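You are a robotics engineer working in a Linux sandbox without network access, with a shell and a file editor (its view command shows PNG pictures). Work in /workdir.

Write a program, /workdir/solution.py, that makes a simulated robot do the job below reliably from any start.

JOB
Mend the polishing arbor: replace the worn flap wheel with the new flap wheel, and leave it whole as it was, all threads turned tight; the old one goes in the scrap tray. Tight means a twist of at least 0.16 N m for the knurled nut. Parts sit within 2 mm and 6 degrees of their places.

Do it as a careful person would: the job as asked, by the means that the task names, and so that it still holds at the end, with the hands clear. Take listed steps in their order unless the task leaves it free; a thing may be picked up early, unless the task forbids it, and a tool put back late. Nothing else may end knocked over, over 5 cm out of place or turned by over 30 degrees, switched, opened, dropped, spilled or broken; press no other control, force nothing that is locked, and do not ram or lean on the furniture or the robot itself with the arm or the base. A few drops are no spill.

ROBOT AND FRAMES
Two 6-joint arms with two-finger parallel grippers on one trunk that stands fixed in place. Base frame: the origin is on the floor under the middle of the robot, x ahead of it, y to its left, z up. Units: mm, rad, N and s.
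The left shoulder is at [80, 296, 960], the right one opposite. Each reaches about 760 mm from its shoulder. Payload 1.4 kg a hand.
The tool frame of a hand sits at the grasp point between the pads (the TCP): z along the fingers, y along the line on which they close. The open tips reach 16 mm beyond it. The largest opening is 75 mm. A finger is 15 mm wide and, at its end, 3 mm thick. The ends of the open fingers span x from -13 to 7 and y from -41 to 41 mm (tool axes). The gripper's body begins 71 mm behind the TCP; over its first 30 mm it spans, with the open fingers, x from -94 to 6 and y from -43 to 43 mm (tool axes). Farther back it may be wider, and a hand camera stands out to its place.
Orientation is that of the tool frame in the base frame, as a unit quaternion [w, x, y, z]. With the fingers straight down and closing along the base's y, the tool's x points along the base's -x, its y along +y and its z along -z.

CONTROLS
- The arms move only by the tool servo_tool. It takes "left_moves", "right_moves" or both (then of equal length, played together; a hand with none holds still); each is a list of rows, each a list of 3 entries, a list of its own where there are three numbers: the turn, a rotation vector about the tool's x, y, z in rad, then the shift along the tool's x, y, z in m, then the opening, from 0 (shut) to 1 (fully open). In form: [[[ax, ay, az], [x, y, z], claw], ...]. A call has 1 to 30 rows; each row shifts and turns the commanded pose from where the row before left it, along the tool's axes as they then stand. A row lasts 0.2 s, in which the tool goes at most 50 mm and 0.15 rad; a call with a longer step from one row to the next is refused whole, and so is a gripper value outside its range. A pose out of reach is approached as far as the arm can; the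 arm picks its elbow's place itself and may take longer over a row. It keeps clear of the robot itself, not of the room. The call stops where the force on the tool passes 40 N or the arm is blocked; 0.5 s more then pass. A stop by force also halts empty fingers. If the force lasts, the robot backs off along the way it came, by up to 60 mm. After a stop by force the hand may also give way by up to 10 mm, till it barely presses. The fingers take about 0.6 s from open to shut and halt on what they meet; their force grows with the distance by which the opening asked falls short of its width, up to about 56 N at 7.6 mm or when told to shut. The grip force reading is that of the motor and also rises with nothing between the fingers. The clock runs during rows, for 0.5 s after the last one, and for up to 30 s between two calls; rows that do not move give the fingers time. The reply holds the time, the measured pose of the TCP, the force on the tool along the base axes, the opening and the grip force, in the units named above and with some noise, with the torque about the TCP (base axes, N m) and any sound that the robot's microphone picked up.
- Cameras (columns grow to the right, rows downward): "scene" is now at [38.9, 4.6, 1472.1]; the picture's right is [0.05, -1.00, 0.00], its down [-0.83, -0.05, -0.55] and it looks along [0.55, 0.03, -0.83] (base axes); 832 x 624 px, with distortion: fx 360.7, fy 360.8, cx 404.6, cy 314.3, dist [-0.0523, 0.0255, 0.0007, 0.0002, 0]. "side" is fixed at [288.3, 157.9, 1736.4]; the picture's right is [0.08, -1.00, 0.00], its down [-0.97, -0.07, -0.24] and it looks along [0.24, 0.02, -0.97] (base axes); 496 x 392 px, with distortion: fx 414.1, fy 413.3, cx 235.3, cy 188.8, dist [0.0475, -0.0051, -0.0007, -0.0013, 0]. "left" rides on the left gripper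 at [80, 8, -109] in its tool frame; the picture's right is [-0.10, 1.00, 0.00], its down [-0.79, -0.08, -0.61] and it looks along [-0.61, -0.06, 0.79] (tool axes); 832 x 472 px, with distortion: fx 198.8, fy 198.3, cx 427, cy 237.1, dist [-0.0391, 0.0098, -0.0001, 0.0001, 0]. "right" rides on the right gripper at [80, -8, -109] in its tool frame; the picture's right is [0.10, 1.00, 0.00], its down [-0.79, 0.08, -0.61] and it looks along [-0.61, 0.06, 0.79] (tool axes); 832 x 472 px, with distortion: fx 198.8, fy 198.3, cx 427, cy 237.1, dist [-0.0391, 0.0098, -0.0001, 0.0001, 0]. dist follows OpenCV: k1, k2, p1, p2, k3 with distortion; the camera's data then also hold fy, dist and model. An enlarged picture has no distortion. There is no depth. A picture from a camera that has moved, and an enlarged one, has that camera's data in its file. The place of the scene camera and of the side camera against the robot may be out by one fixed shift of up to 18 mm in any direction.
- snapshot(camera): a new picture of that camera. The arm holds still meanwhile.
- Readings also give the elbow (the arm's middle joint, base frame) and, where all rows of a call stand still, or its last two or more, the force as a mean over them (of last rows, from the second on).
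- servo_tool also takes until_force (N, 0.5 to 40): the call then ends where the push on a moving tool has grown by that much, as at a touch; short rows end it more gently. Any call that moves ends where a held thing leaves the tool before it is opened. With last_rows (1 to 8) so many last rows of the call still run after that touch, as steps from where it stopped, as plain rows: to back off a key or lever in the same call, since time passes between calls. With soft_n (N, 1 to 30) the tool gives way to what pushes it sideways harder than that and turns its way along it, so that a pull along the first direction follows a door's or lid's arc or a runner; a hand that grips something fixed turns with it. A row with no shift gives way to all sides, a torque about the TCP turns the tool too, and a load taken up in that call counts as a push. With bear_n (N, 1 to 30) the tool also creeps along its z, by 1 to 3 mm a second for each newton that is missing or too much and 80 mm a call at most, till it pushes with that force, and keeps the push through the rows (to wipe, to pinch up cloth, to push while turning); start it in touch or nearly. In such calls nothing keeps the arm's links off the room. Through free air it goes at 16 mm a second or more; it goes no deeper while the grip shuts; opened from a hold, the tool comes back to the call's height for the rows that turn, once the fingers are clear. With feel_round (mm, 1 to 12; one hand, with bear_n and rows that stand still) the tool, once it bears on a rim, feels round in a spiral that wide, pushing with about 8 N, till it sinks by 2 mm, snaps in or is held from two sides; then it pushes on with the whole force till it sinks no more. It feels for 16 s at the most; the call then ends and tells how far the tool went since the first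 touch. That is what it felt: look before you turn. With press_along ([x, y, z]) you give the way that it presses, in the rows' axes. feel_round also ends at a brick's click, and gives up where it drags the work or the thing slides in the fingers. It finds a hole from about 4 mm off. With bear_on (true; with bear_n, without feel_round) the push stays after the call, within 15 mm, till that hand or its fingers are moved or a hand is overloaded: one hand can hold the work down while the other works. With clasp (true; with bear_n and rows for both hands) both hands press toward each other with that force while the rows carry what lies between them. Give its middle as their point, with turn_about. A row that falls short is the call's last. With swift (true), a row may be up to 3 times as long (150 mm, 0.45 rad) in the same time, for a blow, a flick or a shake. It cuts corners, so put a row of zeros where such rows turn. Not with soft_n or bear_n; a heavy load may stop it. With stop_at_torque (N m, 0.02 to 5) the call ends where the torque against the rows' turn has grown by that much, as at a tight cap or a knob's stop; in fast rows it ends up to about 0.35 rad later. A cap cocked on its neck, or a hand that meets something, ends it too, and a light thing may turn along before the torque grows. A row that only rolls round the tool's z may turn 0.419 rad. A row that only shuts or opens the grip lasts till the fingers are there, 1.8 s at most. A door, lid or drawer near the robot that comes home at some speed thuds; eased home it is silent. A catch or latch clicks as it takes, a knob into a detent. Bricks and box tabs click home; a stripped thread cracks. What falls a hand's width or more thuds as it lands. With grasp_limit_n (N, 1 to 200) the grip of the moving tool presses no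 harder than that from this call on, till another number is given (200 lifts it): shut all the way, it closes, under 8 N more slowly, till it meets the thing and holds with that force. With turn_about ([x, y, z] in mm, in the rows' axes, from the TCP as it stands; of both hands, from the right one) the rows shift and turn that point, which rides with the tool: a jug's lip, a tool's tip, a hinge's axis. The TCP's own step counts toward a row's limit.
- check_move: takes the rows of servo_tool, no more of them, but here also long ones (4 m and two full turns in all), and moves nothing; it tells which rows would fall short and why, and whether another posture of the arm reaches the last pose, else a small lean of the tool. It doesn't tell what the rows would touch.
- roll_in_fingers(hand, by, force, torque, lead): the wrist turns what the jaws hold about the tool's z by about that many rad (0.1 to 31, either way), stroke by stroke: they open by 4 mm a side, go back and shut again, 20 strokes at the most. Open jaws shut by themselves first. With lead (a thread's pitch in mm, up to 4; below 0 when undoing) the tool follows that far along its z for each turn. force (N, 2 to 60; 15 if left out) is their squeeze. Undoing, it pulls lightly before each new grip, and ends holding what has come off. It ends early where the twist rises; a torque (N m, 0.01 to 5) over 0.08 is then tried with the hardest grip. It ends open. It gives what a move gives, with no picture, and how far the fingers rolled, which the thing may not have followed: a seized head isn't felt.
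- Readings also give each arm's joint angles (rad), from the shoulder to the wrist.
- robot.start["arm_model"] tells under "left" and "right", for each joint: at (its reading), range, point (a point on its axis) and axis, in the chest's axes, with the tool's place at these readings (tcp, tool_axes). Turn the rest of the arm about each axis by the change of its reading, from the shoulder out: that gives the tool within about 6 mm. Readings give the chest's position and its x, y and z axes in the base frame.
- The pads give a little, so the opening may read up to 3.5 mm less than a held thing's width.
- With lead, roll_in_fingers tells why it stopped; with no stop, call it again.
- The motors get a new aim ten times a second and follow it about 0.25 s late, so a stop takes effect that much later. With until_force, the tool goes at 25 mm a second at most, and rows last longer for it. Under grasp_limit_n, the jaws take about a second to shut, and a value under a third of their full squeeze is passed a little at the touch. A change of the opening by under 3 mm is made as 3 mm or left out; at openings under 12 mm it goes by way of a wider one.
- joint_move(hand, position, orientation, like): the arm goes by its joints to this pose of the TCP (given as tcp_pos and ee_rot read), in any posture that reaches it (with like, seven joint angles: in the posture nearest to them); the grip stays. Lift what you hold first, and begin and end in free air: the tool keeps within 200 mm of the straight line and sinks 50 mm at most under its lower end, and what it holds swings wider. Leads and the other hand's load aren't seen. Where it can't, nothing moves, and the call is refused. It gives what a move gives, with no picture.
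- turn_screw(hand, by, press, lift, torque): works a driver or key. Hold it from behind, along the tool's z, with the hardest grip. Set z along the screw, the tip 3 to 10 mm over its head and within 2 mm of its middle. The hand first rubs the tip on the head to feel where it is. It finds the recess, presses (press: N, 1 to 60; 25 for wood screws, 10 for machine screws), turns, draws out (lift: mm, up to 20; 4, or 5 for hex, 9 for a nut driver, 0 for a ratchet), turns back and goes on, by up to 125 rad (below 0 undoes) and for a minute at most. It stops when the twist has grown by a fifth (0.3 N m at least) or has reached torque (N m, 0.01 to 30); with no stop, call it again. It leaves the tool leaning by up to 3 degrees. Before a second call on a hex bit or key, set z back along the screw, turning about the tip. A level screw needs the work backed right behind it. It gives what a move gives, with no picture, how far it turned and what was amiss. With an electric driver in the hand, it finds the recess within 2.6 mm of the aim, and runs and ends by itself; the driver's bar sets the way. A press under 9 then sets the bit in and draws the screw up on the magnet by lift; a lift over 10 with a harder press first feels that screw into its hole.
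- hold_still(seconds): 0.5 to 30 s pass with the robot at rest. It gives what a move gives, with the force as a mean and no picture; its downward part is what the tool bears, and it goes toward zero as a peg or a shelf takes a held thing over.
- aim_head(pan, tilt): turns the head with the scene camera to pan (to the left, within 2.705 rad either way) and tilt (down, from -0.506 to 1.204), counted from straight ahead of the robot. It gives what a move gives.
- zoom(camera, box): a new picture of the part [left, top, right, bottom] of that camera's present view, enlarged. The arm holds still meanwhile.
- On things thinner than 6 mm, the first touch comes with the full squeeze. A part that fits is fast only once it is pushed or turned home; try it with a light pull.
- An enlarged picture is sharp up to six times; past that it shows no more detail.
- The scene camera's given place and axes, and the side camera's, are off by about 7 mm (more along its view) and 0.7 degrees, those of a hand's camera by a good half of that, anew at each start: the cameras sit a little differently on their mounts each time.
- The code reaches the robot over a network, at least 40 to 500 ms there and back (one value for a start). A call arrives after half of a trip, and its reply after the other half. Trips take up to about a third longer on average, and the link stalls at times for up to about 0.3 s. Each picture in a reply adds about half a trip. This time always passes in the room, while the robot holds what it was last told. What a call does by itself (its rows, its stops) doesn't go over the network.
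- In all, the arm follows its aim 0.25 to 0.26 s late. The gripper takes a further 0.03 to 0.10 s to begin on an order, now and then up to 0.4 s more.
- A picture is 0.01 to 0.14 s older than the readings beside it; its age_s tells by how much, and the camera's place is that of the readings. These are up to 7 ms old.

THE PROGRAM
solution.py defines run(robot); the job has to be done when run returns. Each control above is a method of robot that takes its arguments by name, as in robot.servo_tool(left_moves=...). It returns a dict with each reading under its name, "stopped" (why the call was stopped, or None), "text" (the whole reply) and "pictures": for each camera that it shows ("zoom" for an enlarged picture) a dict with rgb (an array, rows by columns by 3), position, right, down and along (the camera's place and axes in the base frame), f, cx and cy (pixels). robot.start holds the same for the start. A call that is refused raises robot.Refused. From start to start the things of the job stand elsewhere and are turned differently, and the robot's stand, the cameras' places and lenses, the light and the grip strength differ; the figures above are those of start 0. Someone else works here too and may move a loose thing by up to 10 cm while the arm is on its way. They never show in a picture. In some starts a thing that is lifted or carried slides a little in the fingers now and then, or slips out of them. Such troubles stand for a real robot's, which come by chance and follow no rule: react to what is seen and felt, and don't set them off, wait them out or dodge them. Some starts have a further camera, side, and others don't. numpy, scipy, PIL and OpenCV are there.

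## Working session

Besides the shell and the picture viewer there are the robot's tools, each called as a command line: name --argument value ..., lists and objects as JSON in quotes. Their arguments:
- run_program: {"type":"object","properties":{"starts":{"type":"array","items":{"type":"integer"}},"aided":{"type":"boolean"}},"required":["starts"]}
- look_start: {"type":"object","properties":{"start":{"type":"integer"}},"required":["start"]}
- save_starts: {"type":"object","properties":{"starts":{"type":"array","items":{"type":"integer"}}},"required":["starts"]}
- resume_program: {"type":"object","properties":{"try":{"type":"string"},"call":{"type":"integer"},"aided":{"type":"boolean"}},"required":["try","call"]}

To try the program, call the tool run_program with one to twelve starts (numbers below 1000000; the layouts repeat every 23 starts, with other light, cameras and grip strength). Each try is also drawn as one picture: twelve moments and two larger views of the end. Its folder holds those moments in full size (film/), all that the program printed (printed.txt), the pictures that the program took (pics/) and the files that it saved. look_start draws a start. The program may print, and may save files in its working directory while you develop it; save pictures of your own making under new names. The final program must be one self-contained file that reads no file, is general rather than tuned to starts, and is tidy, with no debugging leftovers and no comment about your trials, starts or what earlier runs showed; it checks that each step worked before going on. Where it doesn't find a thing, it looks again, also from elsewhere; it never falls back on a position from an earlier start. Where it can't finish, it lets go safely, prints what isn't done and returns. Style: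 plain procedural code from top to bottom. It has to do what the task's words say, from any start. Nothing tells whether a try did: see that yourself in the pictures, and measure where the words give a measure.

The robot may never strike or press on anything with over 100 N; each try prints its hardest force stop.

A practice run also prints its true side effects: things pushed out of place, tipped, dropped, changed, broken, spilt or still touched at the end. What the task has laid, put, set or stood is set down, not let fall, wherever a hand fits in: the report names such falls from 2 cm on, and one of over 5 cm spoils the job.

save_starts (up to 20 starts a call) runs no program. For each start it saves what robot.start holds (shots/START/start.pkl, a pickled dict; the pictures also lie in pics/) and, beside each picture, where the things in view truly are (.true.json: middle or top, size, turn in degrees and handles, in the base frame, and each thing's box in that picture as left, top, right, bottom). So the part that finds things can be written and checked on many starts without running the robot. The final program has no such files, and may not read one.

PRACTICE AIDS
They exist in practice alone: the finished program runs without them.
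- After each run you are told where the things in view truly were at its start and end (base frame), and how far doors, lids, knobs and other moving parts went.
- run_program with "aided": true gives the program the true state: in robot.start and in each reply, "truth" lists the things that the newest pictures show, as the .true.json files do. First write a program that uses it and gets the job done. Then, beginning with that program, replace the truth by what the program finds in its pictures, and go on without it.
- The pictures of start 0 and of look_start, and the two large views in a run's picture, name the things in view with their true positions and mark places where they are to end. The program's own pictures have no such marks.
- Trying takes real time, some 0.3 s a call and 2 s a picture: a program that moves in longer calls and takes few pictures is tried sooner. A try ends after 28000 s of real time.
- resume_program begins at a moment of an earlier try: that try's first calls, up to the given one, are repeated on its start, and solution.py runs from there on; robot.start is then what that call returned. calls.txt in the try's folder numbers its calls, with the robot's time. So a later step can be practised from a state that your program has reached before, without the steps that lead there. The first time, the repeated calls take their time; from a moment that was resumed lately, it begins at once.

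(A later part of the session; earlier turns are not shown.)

```bash
cd /workdir; cat > summ.py <<'E'
import json,glob,pickle,os
for s in sorted(map(int,os.listdir('shots'))):
    th={}
    for f in glob.glob(f'shots/{s}/pics/*.true.json'):
        for t in json.load(open(f))['things']:
            if 'centre' in t: th[t['name']]=t
    st=pickle.load(open(f'shots/{s}/start.pkl','rb'))
    print('==',s,list(st['pictures']),st['left_tcp_pos'],st['right_tcp_pos'],st['chest position'] if 'chest position' in st else '', st['pictures']['scene']['position'],st['pictures']['scene']['f'],st['pictures']['scene']['rgb'].shape,st['pictures']['left']['f'],st['pictures']['left']['rgb'].shape)
    for n,t in sorted(th.items()): print('   ',n,t['centre'],t['size'],t['yaw'],t['foot_top_z'])
E
python3 summ.py; python3 -c "
import pickle
st=pickle.load(open('/workdir/shots/0/start.pkl','rb'))
for k,v in st.items():
    if k!='pictures': print(k,':',v)
print({k:v for k,v in st['pictures']['left'].items() if k!='rgb'})
"
```

```text
== 0 ['scene', 'right', 'left', 'side'] [307.6, 245.9, 1002.1] [268.4, -46.4, 1002.4] [0.1, 0.0, 960.1] [  38.9    4.6 1472.1] 360.7 (624, 832, 3) 198.8 (472, 832, 3)
    arbor flange [451.0, 165.0, 847.0] [40.0, 40.0, 11.0] -92.0 [842.0, 853.0]
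    fleece wheel [451.0, 165.0, 832.0] [56.0, 56.0, 20.0] -92.0 [822.0, 842.0]
    knurled nut [451.0, 165.0, 861.0] [30.0, 30.0, 16.0] -92.0 [853.0, 869.0]
    new flap wheel [591.0, 58.0, 755.0] [56.0, 56.0, 30.0] 146.0 [740.0, 770.0]
    polishing arbor [451.0, 165.0, 804.0] [72.0, 72.0, 127.0] -92.0 [740.0, 867.0]
    scrap tray [535.0, -110.0, 757.0] [150.0, 130.0, 35.0] -90.0 [740.0, 775.0]
    small flap wheel [555.0, -260.0, 750.0] [50.0, 50.0, 20.0] -103.0 [740.0, 760.0]
    worn flap wheel [451.0, 165.0, 807.0] [56.0, 56.0, 30.0] -92.0 [792.0, 822.0]
== 1 ['scene', 'right', 'left', 'side'] [285.3, 175.7, 1002.3] [261.8, -79.3, 1002.5] [0.0, 0.2, 960.0] [  36.1    6.8 1469.3] 335.2 (624, 832, 3) 198.8 (472, 832, 3)
    arbor flange [423.0, 26.0, 847.0] [40.0, 40.0, 11.0] -60.0 [842.0, 853.0]
    fleece wheel [423.0, 26.0, 832.0] [56.0, 56.0, 20.0] -60.0 [822.0, 842.0]
    knurled nut [423.0, 26.0, 861.0] [30.0, 30.0, 16.0] -60.0 [853.0, 869.0]
    leaflet [575.0, 290.0, 873.0] [420.0, 193.0, 265.0] -41.0 [740.0, 1005.0]
    new flap wheel [448.0, 157.0, 755.0] [56.0, 56.0, 30.0] -41.0 [740.0, 770.0]
    polishing arbor [423.0, 26.0, 804.0] [72.0, 72.0, 127.0] -60.0 [740.0, 867.0]
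    scrap tray [598.0, -124.0, 757.0] [150.0, 130.0, 35.0] -45.0 [740.0, 775.0]
    worn flap wheel [423.0, 26.0, 807.0] [56.0, 56.0, 30.0] -60.0 [792.0, 822.0]
== 2 ['scene', 'right', 'left', 'side'] [324.6, 226.2, 1002.4] [265.6, -57.6, 1002.6] [-0.1, -0.1, 960.1] [  38.8   -2.3 1471.8] 395.3 (624, 832, 3) 198.8 (472, 832, 3)
    arbor flange [527.0, 174.0, 847.0] [40.0, 40.0, 11.0] -69.0 [842.0, 853.0]
    fleece wheel [527.0, 174.0, 832.0] [56.0, 56.0, 20.0] -69.0 [822.0, 842.0]
    knurled nut [527.0, 174.0, 861.0] [30.0, 30.0, 16.0] -69.0 [853.0, 869.0]
    leaflet [728.0, 163.0, 873.0] [420.0, 193.0, 265.0] -92.0 [740.0, 1005.0]
    new flap wheel [409.0, 75.0, 755.0] [56.0, 56.0, 30.0] 91.0 [740.0, 770.0]
    polishing arbor [527.0, 174.0, 804.0] [72.0, 72.0, 127.0] -69.0 [740.0, 867.0]
    polishing compound bar [375.0, 480.0, 750.0] [85.0, 36.0, 20.0] -79.0 [740.0, 760.0]
    scrap tray [435.0, -210.0, 757.0] [150.0, 130.0, 35.0] -90.0 [740.0, 775.0]
    small flap wheel [455.0, -360.0, 750.0] [50.0, 50.0, 20.0] -103.0 [740.0, 760.0]
    worn flap wheel [527.0, 174.0, 807.0] [56.0, 56.0, 30.0] -69.0 [792.0, 822.0]
== 3 ['scene', 'right', 'left', 'side'] [277.5, 184.4, 1001.6] [304.7, -137.0, 1002.1] [0.1, -0.1, 959.9] [  41.3  -10.3 1475. ] 336.8 (624, 832, 3) 198.8 (472, 832, 3)
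    arbor flange [411.0, 62.0, 847.0] [40.0, 40.0, 11.0] -125.0 [842.0, 853.0]
    fleece wheel [411.0, 62.0, 832.0] [56.0, 56.0, 20.0] -125.0 [822.0, 842.0]
    knurled nut [411.0, 62.0, 861.0] [30.0, 30.0, 16.0] -125.0 [853.0, 869.0]
    leaflet [626.0, -306.0, 873.0] [420.0, 193.0, 265.0] -139.0 [740.0, 1005.0]
    new flap wheel [550.0, 21.0, 755.0] [56.0, 56.0, 30.0] -49.0 [740.0, 770.0]
    polishing arbor [411.0, 62.0, 804.0] [72.0, 72.0, 127.0] -125.0 [740.0, 867.0]
    scrap tray [476.0, -125.0, 757.0] [150.0, 130.0, 35.0] -46.0 [740.0, 775.0]
    small flap wheel [138.0, -364.0, 750.0] [50.0, 50.0, 20.0] -148.0 [740.0, 760.0]
    worn flap wheel [411.0, 62.0, 807.0] [56.0, 56.0, 30.0] -125.0 [792.0, 822.0]
== 4 ['scene', 'right', 'left', 'side'] [280.1, 176.8, 1001.9] [265.5, -67.7, 1002.1] [-0.1, -0.1, 960.0] [  32.6  -37.5 1474.1] 361.5 (624, 832, 3) 198.8 (472, 832, 3)
    arbor flange [482.0, 94.0, 847.0] [40.0, 40.0, 11.0] -124.0 [842.0, 853.0]
    fleece wheel [482.0, 94.0, 832.0] [56.0, 56.0, 20.0] -124.0 [822.0, 842.0]
    knurled nut [482.0, 94.0, 861.0] [30.0, 30.0, 16.0] -124.0 [853.0, 869.0]
    leaflet [663.0, 68.0, 873.0] [420.0, 193.0, 265.0] -94.0 [740.0, 1005.0]
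    new flap wheel [358.0, 45.0, 755.0] [56.0, 56.0, 30.0] -12.0 [740.0, 770.0]
    polishing arbor [482.0, 94.0, 804.0] [72.0, 72.0, 127.0] -124.0 [740.0, 867.0]
    polishing compound bar [375.0, 380.0, 750.0] [85.0, 36.0, 20.0] -79.0 [740.0, 760.0]
    scrap tray [435.0, -310.0, 757.0] [150.0, 130.0, 35.0] -90.0 [740.0, 775.0]
    worn flap wheel [482.0, 94.0, 807.0] [56.0, 56.0, 30.0] -124.0 [792.0, 822.0]
== 5 ['scene', 'right', 'left', 'side'] [278.7, 182.8, 1001.9] [266.3, -65.6, 1022.7] [-0.1, 0.0, 959.9] [  31.    -3.2 1464.6] 347.4 (624, 832, 3) 198.8 (472, 832, 3)
    arbor flange [366.0, 136.0, 847.0] [40.0, 40.0, 11.0] -34.0 [842.0, 853.0]
    fleece wheel [366.0, 136.0, 832.0] [56.0, 56.0, 20.0] -34.0 [822.0, 842.0]
    knurled nut [366.0, 136.0, 861.0] [30.0, 30.0, 16.0] -34.0 [853.0, 869.0]
    new flap wheel [470.0, -5.0, 755.0] [56.0, 56.0, 30.0] -124.0 [740.0, 770.0]
    polishing arbor [366.0, 136.0, 804.0] [72.0, 72.0, 127.0] -34.0 [740.0, 867.0]
    polishing compound bar [325.0, 430.0, 750.0] [85.0, 36.0, 20.0] -79.0 [740.0, 760.0]
    scrap tray [385.0, -260.0, 757.0] [150.0, 130.0, 35.0] -90.0 [740.0, 775.0]
    worn flap wheel [366.0, 136.0, 807.0] [56.0, 56.0, 30.0] -34.0 [792.0, 822.0]
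== 6 ['scene', 'right', 'left', 'side'] [298.0, 153.0, 1001.8] [262.9, -76.5, 1002.3] [0.0, 0.1, 960.0] [ 3.8800e+01 -4.0000e-01  1.4718e+03] 325.5 (624, 832, 3) 198.8 (472, 832, 3)
    arbor flange [516.0, 34.0, 847.0] [40.0, 40.0, 11.0] -77.0 [842.0, 853.0]
    fleece wheel [516.0, 34.0, 832.0] [56.0, 56.0, 20.0] -77.0 [822.0, 842.0]
    knurled nut [516.0, 34.0, 861.0] [30.0, 30.0, 16.0] -77.0 [853.0, 869.0]
    new flap wheel [471.0, 253.0, 755.0] [56.0, 56.0, 30.0] 8.0 [740.0, 770.0]
    polishing arbor [516.0, 34.0, 804.0] [72.0, 72.0, 127.0] -77.0 [740.0, 867.0]
    polishing compound bar [425.0, 380.0, 750.0] [85.0, 36.0, 20.0] -79.0 [740.0, 760.0]
    scrap tray [485.0, -310.0, 757.0] [150.0, 130.0, 35.0] -90.0 [740.0, 775.0]
    worn flap wheel [516.0, 34.0, 807.0] [56.0, 56.0, 30.0] -77.0 [792.0, 822.0]
== 7 ['scene', 'right', 'left', 'side'] [322.4, 229.5, 1002.2] [268.9, -39.6, 1003.1] [-0.0, 0.1, 960.0] [  36.3   16.4 1470.8] 399.5 (624, 832, 3) 198.8 (472, 832, 3)
    arbor flange [482.0, 87.0, 847.0] [40.0, 40.0, 11.0] -116.0 [842.0, 853.0]
    fleece wheel [482.0, 87.0, 832.0] [56.0, 56.0, 20.0] -116.0 [822.0, 842.0]
    knurled nut [482.0, 87.0, 861.0] [30.0, 30.0, 16.0] -116.0 [853.0, 869.0]
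    new flap wheel [555.0, 340.0, 755.0] [56.0, 56.0, 30.0] -3.0 [740.0, 770.0]
    polishing arbor [482.0, 87.0, 804.0] [72.0, 72.0, 127.0] -116.0 [740.0, 867.0]
    polishing compound bar [425.0, 530.0, 750.0] [85.0, 36.0, 20.0] -79.0 [740.0, 760.0]
    scrap tray [485.0, -160.0, 757.0] [150.0, 130.0, 35.0] -90.0 [740.0, 775.0]
    small flap wheel [505.0, -310.0, 750.0] [50.0, 50.0, 20.0] -103.0 [740.0, 760.0]
    worn flap wheel [482.0, 87.0, 807.0] [56.0, 56.0, 30.0] -116.0 [792.0, 822.0]
== 8 ['scene', 'right', 'left', 'side'] [287.4, 167.0, 1001.6] [263.2, -75.4, 1002.4] [-0.2, 0.1, 959.9] [  40.2   -5.9 1473.4] 446.8 (624, 832, 3) 198.8 (472, 832, 3)
    arbor flange [502.0, 41.0, 847.0] [40.0, 40.0, 11.0] -125.0 [842.0, 853.0]
    fleece wheel [502.0, 41.0, 832.0] [56.0, 56.0, 20.0] -125.0 [822.0, 842.0]
    knurled nut [502.0, 41.0, 861.0] [30.0, 30.0, 16.0] -125.0 [853.0, 869.0]
    new flap wheel [524.0, 262.0, 755.0] [56.0, 56.0, 30.0] -166.0 [740.0, 770.0]
    polishing arbor [502.0, 41.0, 804.0] [72.0, 72.0, 127.0] -125.0 [740.0, 867.0]
    polishing compound bar [475.0, 480.0, 750.0] [85.0, 36.0, 20.0] -79.0 [740.0, 760.0]
    scrap tray [535.0, -210.0, 757.0] [150.0, 130.0, 35.0] -90.0 [740.0, 775.0]
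    worn flap wheel [502.0, 41.0, 807.0] [56.0, 56.0, 30.0] -125.0 [792.0, 822.0]
== 9 ['scene', 'right', 'left', 'side'] [213.7, 508.0, 1001.5] [271.3, -18.9, 1003.2] [0.1, -0.0, 960.1] [  41.3    6.7 1474.7] 445.5 (624, 832, 3) 198.8 (472, 832, 3)
    arbor flange [524.0, 196.0, 847.0] [40.0, 40.0, 11.0] -78.0 [842.0, 853.0]
    fleece wheel [524.0, 196.0, 832.0] [56.0, 56.0, 20.0] -78.0 [822.0, 842.0]
    knurled nut [524.0, 196.0, 861.0] [30.0, 30.0, 16.0] -78.0 [853.0, 869.0]
    new flap wheel [663.0, 216.0, 755.0] [56.0, 56.0, 30.0] -91.0 [740.0, 770.0]
    polishing arbor [524.0, 196.0, 804.0] [72.0, 72.0, 127.0] -78.0 [740.0, 867.0]
    polishing compound bar [525.0, 530.0, 750.0] [85.0, 36.0, 20.0] -79.0 [740.0, 760.0]
    scrap tray [585.0, -160.0, 757.0] [150.0, 130.0, 35.0] -90.0 [740.0, 775.0]
    worn flap wheel [524.0, 196.0, 807.0] [56.0, 56.0, 30.0] -78.0 [792.0, 822.0]
== 10 ['scene', 'right', 'left', 'side'] [301.8, 143.3, 1002.2] [310.3, -122.4, 1002.3] [-0.2, 0.1, 960.0] [  28.5  -21.8 1465. ] 451.4 (624, 832, 3) 198.8 (472, 832, 3)
    arbor flange [462.0, 48.0, 847.0] [40.0, 40.0, 11.0] 172.0 [842.0, 853.0]
    fleece wheel [462.0, 48.0, 832.0] [56.0, 56.0, 20.0] 172.0 [822.0, 842.0]
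    knurled nut [462.0, 48.0, 861.0] [30.0, 30.0, 16.0] 172.0 [853.0, 869.0]
    leaflet [685.0, -178.0, 873.0] [420.0, 193.0, 265.0] -131.0 [740.0, 1005.0]
    new flap wheel [598.0, 79.0, 755.0] [56.0, 56.0, 30.0] 179.0 [740.0, 770.0]
    polishing arbor [462.0, 48.0, 804.0] [72.0, 72.0, 127.0] 172.0 [740.0, 867.0]
    scrap tray [300.0, -244.0, 757.0] [150.0, 130.0, 35.0] -135.0 [740.0, 775.0]
    small flap wheel [209.0, -364.0, 750.0] [50.0, 50.0, 20.0] -148.0 [740.0, 760.0]
    worn flap wheel [462.0, 48.0, 807.0] [56.0, 56.0, 30.0] 172.0 [792.0, 822.0]
== 11 ['scene', 'right', 'left', 'side'] [291.7, 164.7, 1002.3] [268.5, -42.9, 1003.4] [0.2, 0.1, 960.0] [  39.7   -3.6 1472.7] 348.5 (624, 832, 3) 198.8 (472, 832, 3)
    arbor flange [393.0, 124.0, 847.0] [40.0, 40.0, 11.0] -127.0 [842.0, 853.0]
    fleece wheel [393.0, 124.0, 832.0] [56.0, 56.0, 20.0] -127.0 [822.0, 842.0]
    knurled nut [393.0, 124.0, 861.0] [30.0, 30.0, 16.0] -127.0 [853.0, 869.0]
    new flap wheel [429.0, 236.0, 755.0] [56.0, 56.0, 30.0] 165.0 [740.0, 770.0]
    polishing arbor [393.0, 124.0, 804.0] [72.0, 72.0, 127.0] -127.0 [740.0, 867.0]
    polishing compound bar [375.0, 430.0, 750.0] [85.0, 36.0, 20.0] -79.0 [740.0, 760.0]
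    scrap tray [435.0, -260.0, 757.0] [150.0, 130.0, 35.0] -90.0 [740.0, 775.0]
    worn flap wheel [393.0, 124.0, 807.0] [56.0, 56.0, 30.0] -127.0 [792.0, 822.0]
== 12 ['scene', 'right', 'left', 'side'] [301.6, 335.6, 1001.0] [396.4, -297.9, 884.9] [-0.0, -0.1, 959.8] [  32.1   25.6 1469.1] 326.3 (624, 832, 3) 198.8 (472, 832, 3)
    arbor flange [396.0, 162.0, 847.0] [40.0, 40.0, 11.0] -10.0 [842.0, 853.0]
    fleece wheel [396.0, 162.0, 832.0] [56.0, 56.0, 20.0] -10.0 [822.0, 842.0]
    knurled nut [396.0, 162.0, 861.0] [30.0, 30.0, 16.0] -10.0 [853.0, 869.0]
    leaflet [769.0, -73.0, 873.0] [420.0, 193.0, 265.0] -81.0 [740.0, 1005.0]
    new flap wheel [346.0, 277.0, 755.0] [56.0, 56.0, 30.0] -52.0 [740.0, 770.0]
    polishing arbor [396.0, 162.0, 804.0] [72.0, 72.0, 127.0] -10.0 [740.0, 867.0]
    polishing compound bar [375.0, 430.0, 750.0] [85.0, 36.0, 20.0] -79.0 [740.0, 760.0]
    scrap tray [512.0, -10.0, 757.0] [150.0, 130.0, 35.0] -59.0 [740.0, 775.0]
    small flap wheel [455.0, -410.0, 750.0] [50.0, 50.0, 20.0] -103.0 [740.0, 760.0]
    worn flap wheel [396.0, 162.0, 807.0] [56.0, 56.0, 30.0] -10.0 [792.0, 822.0]
== 13 ['scene', 'right', 'left', 'side'] [282.1, 275.1, 1001.5] [268.7, -41.4, 1003.1] [-0.0, 0.1, 960.0] [  38.2   13.  1472.3] 345.6 (624, 832, 3) 198.8 (472, 832, 3)
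    arbor flange [447.0, 213.0, 847.0] [40.0, 40.0, 11.0] -68.0 [842.0, 853.0]
    fleece wheel [447.0, 213.0, 832.0] [56.0, 56.0, 20.0] -68.0 [822.0, 842.0]
    knurled nut [447.0, 213.0, 861.0] [30.0, 30.0, 16.0] -68.0 [853.0, 869.0]
    new flap wheel [618.0, 301.0, 755.0] [56.0, 56.0, 30.0] -27.0 [740.0, 770.0]
    polishing arbor [447.0, 213.0, 804.0] [72.0, 72.0, 127.0] -68.0 [740.0, 867.0]
    polishing compound bar [475.0, 480.0, 750.0] [85.0, 36.0, 20.0] -79.0 [740.0, 760.0]
    scrap tray [535.0, -210.0, 757.0] [150.0, 130.0, 35.0] -90.0 [740.0, 775.0]
    worn flap wheel [447.0, 213.0, 807.0] [56.0, 56.0, 30.0] -68.0 [792.0, 822.0]
== 14 ['scene', 'right', 'left', 'side'] [294.5, 261.8, 1001.4] [272.3, -14.8, 1003.0] [0.1, 0.1, 960.0] [  35.8   13.7 1469.9] 384.0 (624, 832, 3) 198.8 (472, 832, 3)
    arbor flange [372.0, 151.0, 847.0] [40.0, 40.0, 11.0] -73.0 [842.0, 853.0]
    fleece wheel [372.0, 151.0, 832.0] [56.0, 56.0, 20.0] -73.0 [822.0, 842.0]
    knurled nut [372.0, 151.0, 861.0] [30.0, 30.0, 16.0] -73.0 [853.0, 869.0]
    new flap wheel [556.0, 475.0, 755.0] [56.0, 56.0, 30.0] -12.0 [740.0, 770.0]
    polishing arbor [372.0, 151.0, 804.0] [72.0, 72.0, 127.0] -73.0 [740.0, 867.0]
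    polishing compound bar [375.0, 530.0, 750.0] [85.0, 36.0, 20.0] -79.0 [740.0, 760.0]
    scrap tray [435.0, -160.0, 757.0] [150.0, 130.0, 35.0] -90.0 [740.0, 775.0]
    small flap wheel [455.0, -310.0, 750.0] [50.0, 50.0, 20.0] -103.0 [740.0, 760.0]
    worn flap wheel [372.0, 151.0, 807.0] [56.0, 56.0, 30.0] -73.0 [792.0, 822.0]
== 15 ['scene', 'right', 'left', 'side'] [322.7, 227.9, 1001.8] [271.1, -15.5, 1002.7] [0.0, -0.0, 959.9] [  39.2    7.1 1472.4] 394.0 (624, 832, 3) 198.8 (472, 832, 3)
    arbor flange [449.0, 169.0, 847.0] [40.0, 40.0, 11.0] -161.0 [842.0, 853.0]
    fleece wheel [449.0, 169.0, 832.0] [56.0, 56.0, 20.0] -161.0 [822.0, 842.0]
    knurled nut [449.0, 169.0, 861.0] [30.0, 30.0, 16.0] -161.0 [853.0, 869.0]
    new flap wheel [555.0, 316.0, 755.0] [56.0, 56.0, 30.0] 120.0 [740.0, 770.0]
    polishing arbor [449.0, 169.0, 804.0] [72.0, 72.0, 127.0] -161.0 [740.0, 867.0]
    polishing compound bar [475.0, 480.0, 750.0] [85.0, 36.0, 20.0] -79.0 [740.0, 760.0]
    scrap tray [535.0, -210.0, 757.0] [150.0, 130.0, 35.0] -90.0 [740.0, 775.0]
    worn flap wheel [449.0, 169.0, 807.0] [56.0, 56.0, 30.0] -161.0 [792.0, 822.0]
== 16 ['scene', 'right', 'left', 'side'] [264.0, 292.6, 1000.8] [270.5, -28.2, 1003.2] [0.3, 0.0, 960.0] [  31.3   18.8 1466.8] 389.5 (624, 832, 3) 198.8 (472, 832, 3)
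    arbor flange [427.0, 203.0, 847.0] [40.0, 40.0, 11.0] -51.0 [842.0, 853.0]
    fleece wheel [427.0, 203.0, 832.0] [56.0, 56.0, 20.0] -51.0 [822.0, 842.0]
    knurled nut [427.0, 203.0, 861.0] [30.0, 30.0, 16.0] -51.0 [853.0, 869.0]
    leaflet [656.0, 252.0, 873.0] [420.0, 193.0, 265.0] -84.0 [740.0, 1005.0]
    new flap wheel [357.0, 375.0, 755.0] [56.0, 56.0, 30.0] -53.0 [740.0, 770.0]
    polishing arbor [427.0, 203.0, 804.0] [72.0, 72.0, 127.0] -51.0 [740.0, 867.0]
    polishing compound bar [375.0, 530.0, 750.0] [85.0, 36.0, 20.0] -79.0 [740.0, 760.0]
    scrap tray [435.0, -160.0, 757.0] [150.0, 130.0, 35.0] -90.0 [740.0, 775.0]
    small flap wheel [455.0, -310.0, 750.0] [50.0, 50.0, 20.0] -103.0 [740.0, 760.0]
    worn flap wheel [427.0, 203.0, 807.0] [56.0, 56.0, 30.0] -51.0 [792.0, 822.0]
== 17 ['scene', 'right', 'left', 'side'] [313.8, 240.7, 1002.0] [267.9, -46.5, 1002.7] [0.1, 0.2, 960.1] [  31.7   -7.4 1465.4] 439.4 (624, 832, 3) 198.8 (472, 832, 3)
    arbor flange [496.0, 192.0, 847.0] [40.0, 40.0, 11.0] -54.0 [842.0, 853.0]
    fleece wheel [496.0, 192.0, 832.0] [56.0, 56.0, 20.0] -54.0 [822.0, 842.0]
    knurled nut [496.0, 192.0, 861.0] [30.0, 30.0, 16.0] -54.0 [853.0, 869.0]
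    leaflet [704.0, 168.0, 873.0] [420.0, 193.0, 265.0] -82.0 [740.0, 1005.0]
    new flap wheel [387.0, 276.0, 755.0] [56.0, 56.0, 30.0] -43.0 [740.0, 770.0]
    polishing arbor [496.0, 192.0, 804.0] [72.0, 72.0, 127.0] -54.0 [740.0, 867.0]
    polishing compound bar [375.0, 430.0, 750.0] [85.0, 36.0, 20.0] -79.0 [740.0, 760.0]
    scrap tray [435.0, -260.0, 757.0] [150.0, 130.0, 35.0] -90.0 [740.0, 775.0]
    worn flap wheel [496.0, 192.0, 807.0] [56.0, 56.0, 30.0] -54.0 [792.0, 822.0]
== 18 ['scene', 'right', 'left', 'side'] [301.3, 357.9, 1001.8] [271.9, -8.2, 1003.4] [-0.1, -0.1, 959.9] [  27.8   17.8 1463.6] 397.9 (624, 832, 3) 198.8 (472, 832, 3)
    arbor flange [393.0, 178.0, 847.0] [40.0, 40.0, 11.0] -91.0 [842.0, 853.0]
    fleece wheel [393.0, 178.0, 832.0] [56.0, 56.0, 20.0] -91.0 [822.0, 842.0]
    knurled nut [393.0, 178.0, 861.0] [30.0, 30.0, 16.0] -91.0 [853.0, 869.0]
    new flap wheel [454.0, 401.0, 755.0] [56.0, 56.0, 30.0] 26.0 [740.0, 770.0]
    polishing arbor [393.0, 178.0, 804.0] [72.0, 72.0, 127.0] -91.0 [740.0, 867.0]
    polishing compound bar [375.0, 480.0, 750.0] [85.0, 36.0, 20.0] -79.0 [740.0, 760.0]
    scrap tray [398.0, 18.0, 757.0] [150.0, 130.0, 35.0] 24.0 [740.0, 775.0]
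    worn flap wheel [393.0, 178.0, 807.0] [56.0, 56.0, 30.0] -91.0 [792.0, 822.0]
== 19 ['scene', 'right', 'left', 'side'] [289.4, 164.6, 1031.5] [255.1, -95.6, 1002.2] [-0.0, -0.2, 959.9] [  37.   -11.7 1470.7] 421.7 (624, 832, 3) 198.8 (472, 832, 3)
    arbor flange [488.0, 42.0, 847.0] [40.0, 40.0, 11.0] -114.0 [842.0, 853.0]
    fleece wheel [488.0, 42.0, 832.0] [56.0, 56.0, 20.0] -114.0 [822.0, 842.0]
    knurled nut [488.0, 42.0, 861.0] [30.0, 30.0, 16.0] -114.0 [853.0, 869.0]
    new flap wheel [460.0, 219.0, 755.0] [56.0, 56.0, 30.0] -6.0 [740.0, 770.0]
    polishing arbor [488.0, 42.0, 804.0] [72.0, 72.0, 127.0] -114.0 [740.0, 867.0]
    polishing compound bar [425.0, 430.0, 750.0] [85.0, 36.0, 20.0] -79.0 [740.0, 760.0]
    scrap tray [485.0, -260.0, 757.0] [150.0, 130.0, 35.0] -90.0 [740.0, 775.0]
    worn flap wheel [488.0, 42.0, 807.0] [56.0, 56.0, 30.0] -114.0 [792.0, 822.0]
== 20 ['scene', 'right', 'left', 'side'] [292.5, 159.8, 1002.2] [305.3, -132.5, 1002.3] [0.1, -0.1, 959.9] [  36.5  -10.9 1470.1] 359.1 (624, 832, 3) 198.8 (472, 832, 3)
    arbor flange [483.0, 41.0, 847.0] [40.0, 40.0, 11.0] -60.0 [842.0, 853.0]
    fleece wheel [483.0, 41.0, 832.0] [56.0, 56.0, 20.0] -60.0 [822.0, 842.0]
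    knurled nut [483.0, 41.0, 861.0] [30.0, 30.0, 16.0] -60.0 [853.0, 869.0]
    new flap wheel [574.0, 139.0, 755.0] [56.0, 56.0, 30.0] 94.0 [740.0, 770.0]
    polishing arbor [483.0, 41.0, 804.0] [72.0, 72.0, 127.0] -60.0 [740.0, 867.0]
    polishing compound bar [375.0, 380.0, 750.0] [85.0, 36.0, 20.0] -79.0 [740.0, 760.0]
    scrap tray [435.0, -310.0, 757.0] [150.0, 130.0, 35.0] -90.0 [740.0, 775.0]
    small flap wheel [455.0, -460.0, 750.0] [50.0, 50.0, 20.0] -103.0 [740.0, 760.0]
    worn flap wheel [483.0, 41.0, 807.0] [56.0, 56.0, 30.0] -60.0 [792.0, 822.0]
== 21 ['scene', 'right', 'left', 'side'] [297.3, 151.9, 1002.5] [258.6, -89.6, 1001.8] [0.1, -0.3, 959.9] [  39.9   -6.3 1473.2] 327.3 (624, 832, 3) 198.8 (472, 832, 3)
    arbor flange [503.0, 47.0, 847.0] [40.0, 40.0, 11.0] -37.0 [842.0, 853.0]
    fleece wheel [503.0, 47.0, 832.0] [56.0, 56.0, 20.0] -37.0 [822.0, 842.0]
    knurled nut [503.0, 47.0, 861.0] [30.0, 30.0, 16.0] -37.0 [853.0, 869.0]
    new flap wheel [597.0, 277.0, 755.0] [56.0, 56.0, 30.0] 174.0 [740.0, 770.0]
    polishing arbor [503.0, 47.0, 804.0] [72.0, 72.0, 127.0] -37.0 [740.0, 867.0]
    polishing compound bar [475.0, 380.0, 750.0] [85.0, 36.0, 20.0] -79.0 [740.0, 760.0]
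    scrap tray [535.0, -310.0, 757.0] [150.0, 130.0, 35.0] -90.0 [740.0, 775.0]
    worn flap wheel [503.0, 47.0, 807.0] [56.0, 56.0, 30.0] -37.0 [792.0, 822.0]
== 22 ['scene', 'right', 'left', 'side'] [306.8, 246.0, 1001.7] [267.2, -59.2, 1002.4] [-0.0, 0.1, 960.1] [  30.   -16.7 1465.1] 384.9 (624, 832, 3) 198.8 (472, 832, 3)
    arbor flange [405.0, 185.0, 847.0] [40.0, 40.0, 11.0] -53.0 [842.0, 853.0]
    fleece wheel [405.0, 185.0, 832.0] [56.0, 56.0, 20.0] -53.0 [822.0, 842.0]
    knurled nut [405.0, 185.0, 861.0] [30.0, 30.0, 16.0] -53.0 [853.0, 869.0]
    new flap wheel [515.0, -71.0, 755.0] [56.0, 56.0, 30.0] -69.0 [740.0, 770.0]
    polishing arbor [405.0, 185.0, 804.0] [72.0, 72.0, 127.0] -53.0 [740.0, 867.0]
    polishing compound bar [375.0, 330.0, 750.0] [85.0, 36.0, 20.0] -79.0 [740.0, 760.0]
    scrap tray [435.0, -360.0, 757.0] [150.0, 130.0, 35.0] -90.0 [740.0, 775.0]
    worn flap wheel [405.0, 185.0, 807.0] [56.0, 56.0, 30.0] -53.0 [792.0, 822.0]
== 23 ['scene', 'right', 'left', 'side'] [350.1, 238.9, 1002.0] [271.3, -29.3, 1002.9] [-0.1, -0.1, 960.0] [  45.2   33.9 1486.8] 373.2 (624, 832, 3) 198.8 (472, 832, 3)
    arbor flange [451.0, 165.0, 847.0] [40.0, 40.0, 11.0] -92.0 [842.0, 853.0]
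    fleece wheel [451.0, 165.0, 832.0] [56.0, 56.0, 20.0] -92.0 [822.0, 842.0]
    knurled nut [451.0, 165.0, 861.0] [30.0, 30.0, 16.0] -92.0 [853.0, 869.0]
    new flap wheel [591.0, 58.0, 755.0] [56.0, 56.0, 30.0] 146.0 [740.0, 770.0]
    polishing arbor [451.0, 165.0, 804.0] [72.0, 72.0, 127.0] -92.0 [740.0, 867.0]
    polishing compound bar [475.0, 580.0, 750.0] [85.0, 36.0, 20.0] -79.0 [740.0, 760.0]
    scrap tray [535.0, -110.0, 757.0] [150.0, 130.0, 35.0] -90.0 [740.0, 775.0]
    small flap wheel [555.0, -260.0, 750.0] [50.0, 50.0, 20.0] -103.0 [740.0, 760.0]
    worn flap wheel [451.0, 165.0, 807.0] [56.0, 56.0, 30.0] -92.0 [792.0, 822.0]
== 24 ['scene', 'right', 'left', 'side'] [304.8, 133.7, 1002.8] [299.0, -145.5, 1002.5] [0.1, 0.0, 959.9] [  35.3  -11.8 1469.1] 351.2 (624, 832, 3) 198.8 (472, 832, 3)
    arbor flange [423.0, 26.0, 847.0] [40.0, 40.0, 11.0] -60.0 [842.0, 853.0]
    fleece wheel [423.0, 26.0, 832.0] [56.0, 56.0, 20.0] -60.0 [822.0, 842.0]
    knurled nut [423.0, 26.0, 861.0] [30.0, 30.0, 16.0] -60.0 [853.0, 869.0]
    leaflet [575.0, 290.0, 873.0] [420.0, 193.0, 265.0] -41.0 [740.0, 1005.0]
    new flap wheel [448.0, 157.0, 755.0] [56.0, 56.0, 30.0] -41.0 [740.0, 770.0]
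    polishing arbor [423.0, 26.0, 804.0] [72.0, 72.0, 127.0] -60.0 [740.0, 867.0]
    scrap tray [598.0, -124.0, 757.0] [150.0, 130.0, 35.0] -45.0 [740.0, 775.0]
    worn flap wheel [423.0, 26.0, 807.0] [56.0, 56.0, 30.0] -60.0 [792.0, 822.0]
== 25 ['scene', 'right', 'left', 'side'] [281.3, 181.0, 1026.0] [263.0, -76.3, 1002.5] [0.1, -0.1, 959.8] [ 3.7500e+01 -7.0000e-01  1.4704e+03] 341.9 (624, 832, 3) 198.8 (472, 832, 3)
    arbor flange [527.0, 174.0, 847.0] [40.0, 40.0, 11.0] -69.0 [842.0, 853.0]
    fleece wheel [527.0, 174.0, 832.0] [56.0, 56.0, 20.0] -69.0 [822.0, 842.0]
    knurled nut [527.0, 174.0, 861.0] [30.0, 30.0, 16.0] -69.0 [853.0, 869.0]
    new flap wheel [409.0, 75.0, 755.0] [56.0, 56.0, 30.0] 91.0 [740.0, 770.0]
    polishing arbor [527.0, 174.0, 804.0] [72.0, 72.0, 127.0] -69.0 [740.0, 867.0]
    polishing compound bar [375.0, 480.0, 750.0] [85.0, 36.0, 20.0] -79.0 [740.0, 760.0]
    scrap tray [435.0, -210.0, 757.0] [150.0, 130.0, 35.0] -90.0 [740.0, 775.0]
    small flap wheel [455.0, -360.0, 750.0] [50.0, 50.0, 20.0] -103.0 [740.0, 760.0]
    worn flap wheel [527.0, 174.0, 807.0] [56.0, 56.0, 30.0] -69.0 [792.0, 822.0]
== 46 ['scene', 'right', 'left', 'side'] [301.4, 256.2, 1001.3] [265.4, -68.7, 1002.2] [0.1, -0.1, 960.3] [  36.9   14.2 1471. ] 343.7 (624, 832, 3) 198.8 (472, 832, 3)
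    arbor flange [451.0, 165.0, 847.0] [40.0, 40.0, 11.0] -92.0 [842.0, 853.0]
    fleece wheel [451.0, 165.0, 832.0] [56.0, 56.0, 20.0] -92.0 [822.0, 842.0]
    knurled nut [451.0, 165.0, 861.0] [30.0, 30.0, 16.0] -92.0 [853.0, 869.0]
    new flap wheel [591.0, 58.0, 755.0] [56.0, 56.0, 30.0] 146.0 [740.0, 770.0]
    polishing arbor [451.0, 165.0, 804.0] [72.0, 72.0, 127.0] -92.0 [740.0, 867.0]
    polishing compound bar [475.0, 580.0, 750.0] [85.0, 36.0, 20.0] -79.0 [740.0, 760.0]
    scrap tray [535.0, -110.0, 757.0] [150.0, 130.0, 35.0] -90.0 [740.0, 775.0]
    small flap wheel [555.0, -260.0, 750.0] [50.0, 50.0, 20.0] -103.0 [740.0, 760.0]
    worn flap wheel [451.0, 165.0, 807.0] [56.0, 56.0, 30.0] -92.0 [792.0, 822.0]
== 47 ['scene', 'right', 'left', 'side'] [255.2, 99.1, 1002.3] [308.0, -125.8, 1002.4] [-0.0, -0.0, 960.0] [3.7500e+01 1.4000e+00 1.4705e+03] 447.5 (624, 832, 3) 198.8 (472, 832, 3)
    arbor flange [423.0, 26.0, 847.0] [40.0, 40.0, 11.0] -60.0 [842.0, 853.0]
    fleece wheel [423.0, 26.0, 832.0] [56.0, 56.0, 20.0] -60.0 [822.0, 842.0]
    knurled nut [423.0, 26.0, 861.0] [30.0, 30.0, 16.0] -60.0 [853.0, 869.0]
    leaflet [575.0, 290.0, 873.0] [420.0, 193.0, 265.0] -41.0 [740.0, 1005.0]
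    new flap wheel [448.0, 157.0, 755.0] [56.0, 56.0, 30.0] -41.0 [740.0, 770.0]
    polishing arbor [423.0, 26.0, 804.0] [72.0, 72.0, 127.0] -60.0 [740.0, 867.0]
    scrap tray [598.0, -124.0, 757.0] [150.0, 130.0, 35.0] -45.0 [740.0, 775.0]
    worn flap wheel [423.0, 26.0, 807.0] [56.0, 56.0, 30.0] -60.0 [792.0, 822.0]
stopped : None
text : t: 0.0
left_tcp_pos: [307.6, 245.9, 1002.1]
left_ee_rot: [0.001, 0.0, 1.0, -0.004]
left_ft_force: [0.8, -0.3, -0.1]
left_moment: [0.0, -0.04, 0.02]
left_width: 75.0
left_gripper_force: 0.1
left_joint angles: [0.18, 0.093, 0.0, 1.641, 1.405, 1.564, 0.18]
left_elbow: [104.0, 292.0, 1223.2]
right_tcp_pos: [268.4, -46.4, 1002.4]
right_ee_rot: [-0.001, -0.003, 1.0, 0.004]
right_ft_force: [0.3, -1.5, 0.6]
right_moment: [0.01, 0.0, -0.02]
right_width: 75.0
right_gripper_force: 0.2
right_joint angles: [0.785, 0.335, 0.0, 1.342, 1.461, 1.566, 0.78]
right_elbow: [135.9, -223.9, 1209.1]
chest position: [0.1, 0.0, 960.1]
chest axes: [[1.0, 0.0004, 0.0], [-0.0004, 1.0, 0.0], [0.0, 0.0, 1.0]]
head pan, tilt: [0.054, 0.984]
t : 0.0
left_tcp_pos : [307.6, 245.9, 1002.1]
left_ee_rot : [0.001, 0.0, 1.0, -0.004]
left_ft_force : [0.8, -0.3, -0.1]
left_moment : [0.0, -0.04, 0.02]
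left_width : 75.0
left_gripper_force : 0.1
left_joint angles : [0.18, 0.093, 0.0, 1.641, 1.405, 1.564, 0.18]
left_elbow : [104.0, 292.0, 1223.2]
right_tcp_pos : [268.4, -46.4, 1002.4]
right_ee_rot : [-0.001, -0.003, 1.0, 0.004]
right_ft_force : [0.3, -1.5, 0.6]
right_moment : [0.01, 0.0, -0.02]
right_width : 75.0
right_gripper_force : 0.2
right_joint angles : [0.785, 0.335, 0.0, 1.342, 1.461, 1.566, 0.78]
right_elbow : [135.9, -223.9, 1209.1]
chest position : [0.1, 0.0, 960.1]
chest axes : [[1.0, 0.0004, 0.0], [-0.0004, 1.0, 0.0], [0.0, 0.0, 1.0]]
head pan, tilt : [0.054, 0.984]
arm_model : {'left': {'at': [0.17942, 0.0925, 0.0, 1.64061, 1.40447, 1.56312, 0.17977], 'range': [[-2.58309, 3.01942], [-1.53589, 2.05949], [0.0, 0.0], [0.03491, 3.05433], [-1.53589, 1.53589], [0.03491, 3.10669], [-2.05949, 2.05949]], 'point': [[60.0, 300.0, -40.9], [79.7, 296.4, 0.0], [79.7, 296.4, 0.0], [103.7, 292.1, 262.9], [351.1, 247.2, 282.5], [390.3, 240.1, 208.6], [351.5, 246.8, 173.2]], 'axis': [[0.0, 0.0, -1.0], [0.1785, 0.9839, 0.0], [0.0, 0.0, 0.0], [0.1785, 0.9839, 0.0], [0.1785, 0.9839, 0.0], [0.9839, -0.1785, 0.004], [-0.0025, 0.0082, 1.0]], 'slides': [False, False, False, False, False, False, False], 'tcp': [307.8, 245.8, 42.1], 'tool_axes': [[-1.0, -0.0003, -0.0025], [-0.0003, 1.0, -0.0082], [0.0025, -0.0082, -1.0]]}, 'right': {'at': [0.78522, 0.33598, 0.0, 1.34163, 1.45997, 1.56539, 0.77964], 'range': [[-2.58309, 3.01942], [-1.53589, 2.05949], [0.0, 0.0], [0.03491, 3.05433], [-1.53589, 1.53589], [0.03491, 3.10669], [-2.05949, 2.05949]], 'point': [[60.0, -300.0, -40.9], [74.1, -285.8, 0.0], [74.1, -285.8, 0.0], [135.7, -224.3, 249.2], [312.5, -47.6, 282.8], [340.6, -19.4, 209.0], [312.7, -47.1, 173.5]], 'axis': [[0.0, 0.0, 1.0], [-0.707, 0.7072, 0.0], [0.0, 0.0, 0.0], [-0.707, 0.7072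, 0.0], [-0.707, 0.7072, 0.0], [-0.7072, -0.707, -0.004], [-0.001, 0.0067, -1.0]], 'slides': [False, False, False, False, False, False, False], 'tcp': [268.5, -46.5, 42.5], 'tool_axes': [[-1.0, -0.0056, 0.001], [-0.0056, 1.0, 0.0067], [-0.001, 0.0067, -1.0]]}}
{'position': array([ 227.1,  254.1, 1110.8]), 'right': array([ 0.0981,  0.9952, -0.008 ]), 'down': array([ 0.7849, -0.0724,  0.6154]), 'along': array([ 0.6118, -0.0666, -0.7882]), 'f': 198.8, 'cx': 427.0, 'cy': 237.1, 'fy': 198.3, 'dist': array([-0.0391,  0.0098, -0.0001,  0.0001,  0.    ]), 'model': 'radial', 'age_s': 0.099}
```

```bash
cd /workdir; cat > mont.py <<'E'
import sys,cv2,numpy as np
def mont(files,cols,w,out,crop=None):
    ims=[]
    for f in files:
        im=cv2.imread(f) if isinstance(f,str) else f
        if crop: im=im[crop[1]:crop[3],crop[0]:crop[2]]
        h=int(im.shape[0]*w/im.shape[1]); im=cv2.resize(im,(w,h),interpolation=cv2.INTER_AREA if w<im.shape[1] else cv2.INTER_CUBIC)
        if isinstance(f,str): cv2.putText(im,f[-28:],(2,12),0,0.4,(0,255,255),1)
        ims.append(im)
    H=max(i.shape[0] for i in ims)
    ims=[np.pad(i,((0,H-i.shape[0]),(0,0),(0,0))) for i in ims]
    while len(ims)%cols: ims.append(np.zeros_like(ims[0]))
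    cv2.imwrite(out,np.vstack([np.hstack(ims[i:i+cols]) for i in range(0,len(ims),cols)]))
if __name__=='__main__':
    mont(sys.argv[4:],int(sys.argv[2]),int(sys.argv[3]),sys.argv[1])
E
mkdir -p v; python3 mont.py v/a.png 4 496 $(for i in $(seq 0 11); do echo shots/$i/pics/000_side.png; done); python3 mont.py v/b.png 4 496 $(for i in $(seq 12 23); do echo shots/$i/pics/000_side.png; done);python3 mont.py v/c.png 3 640 $(for i in $(seq 1 9); do echo shots/$i/pics/000_scene.png; done)
```

```text
(no output)
```

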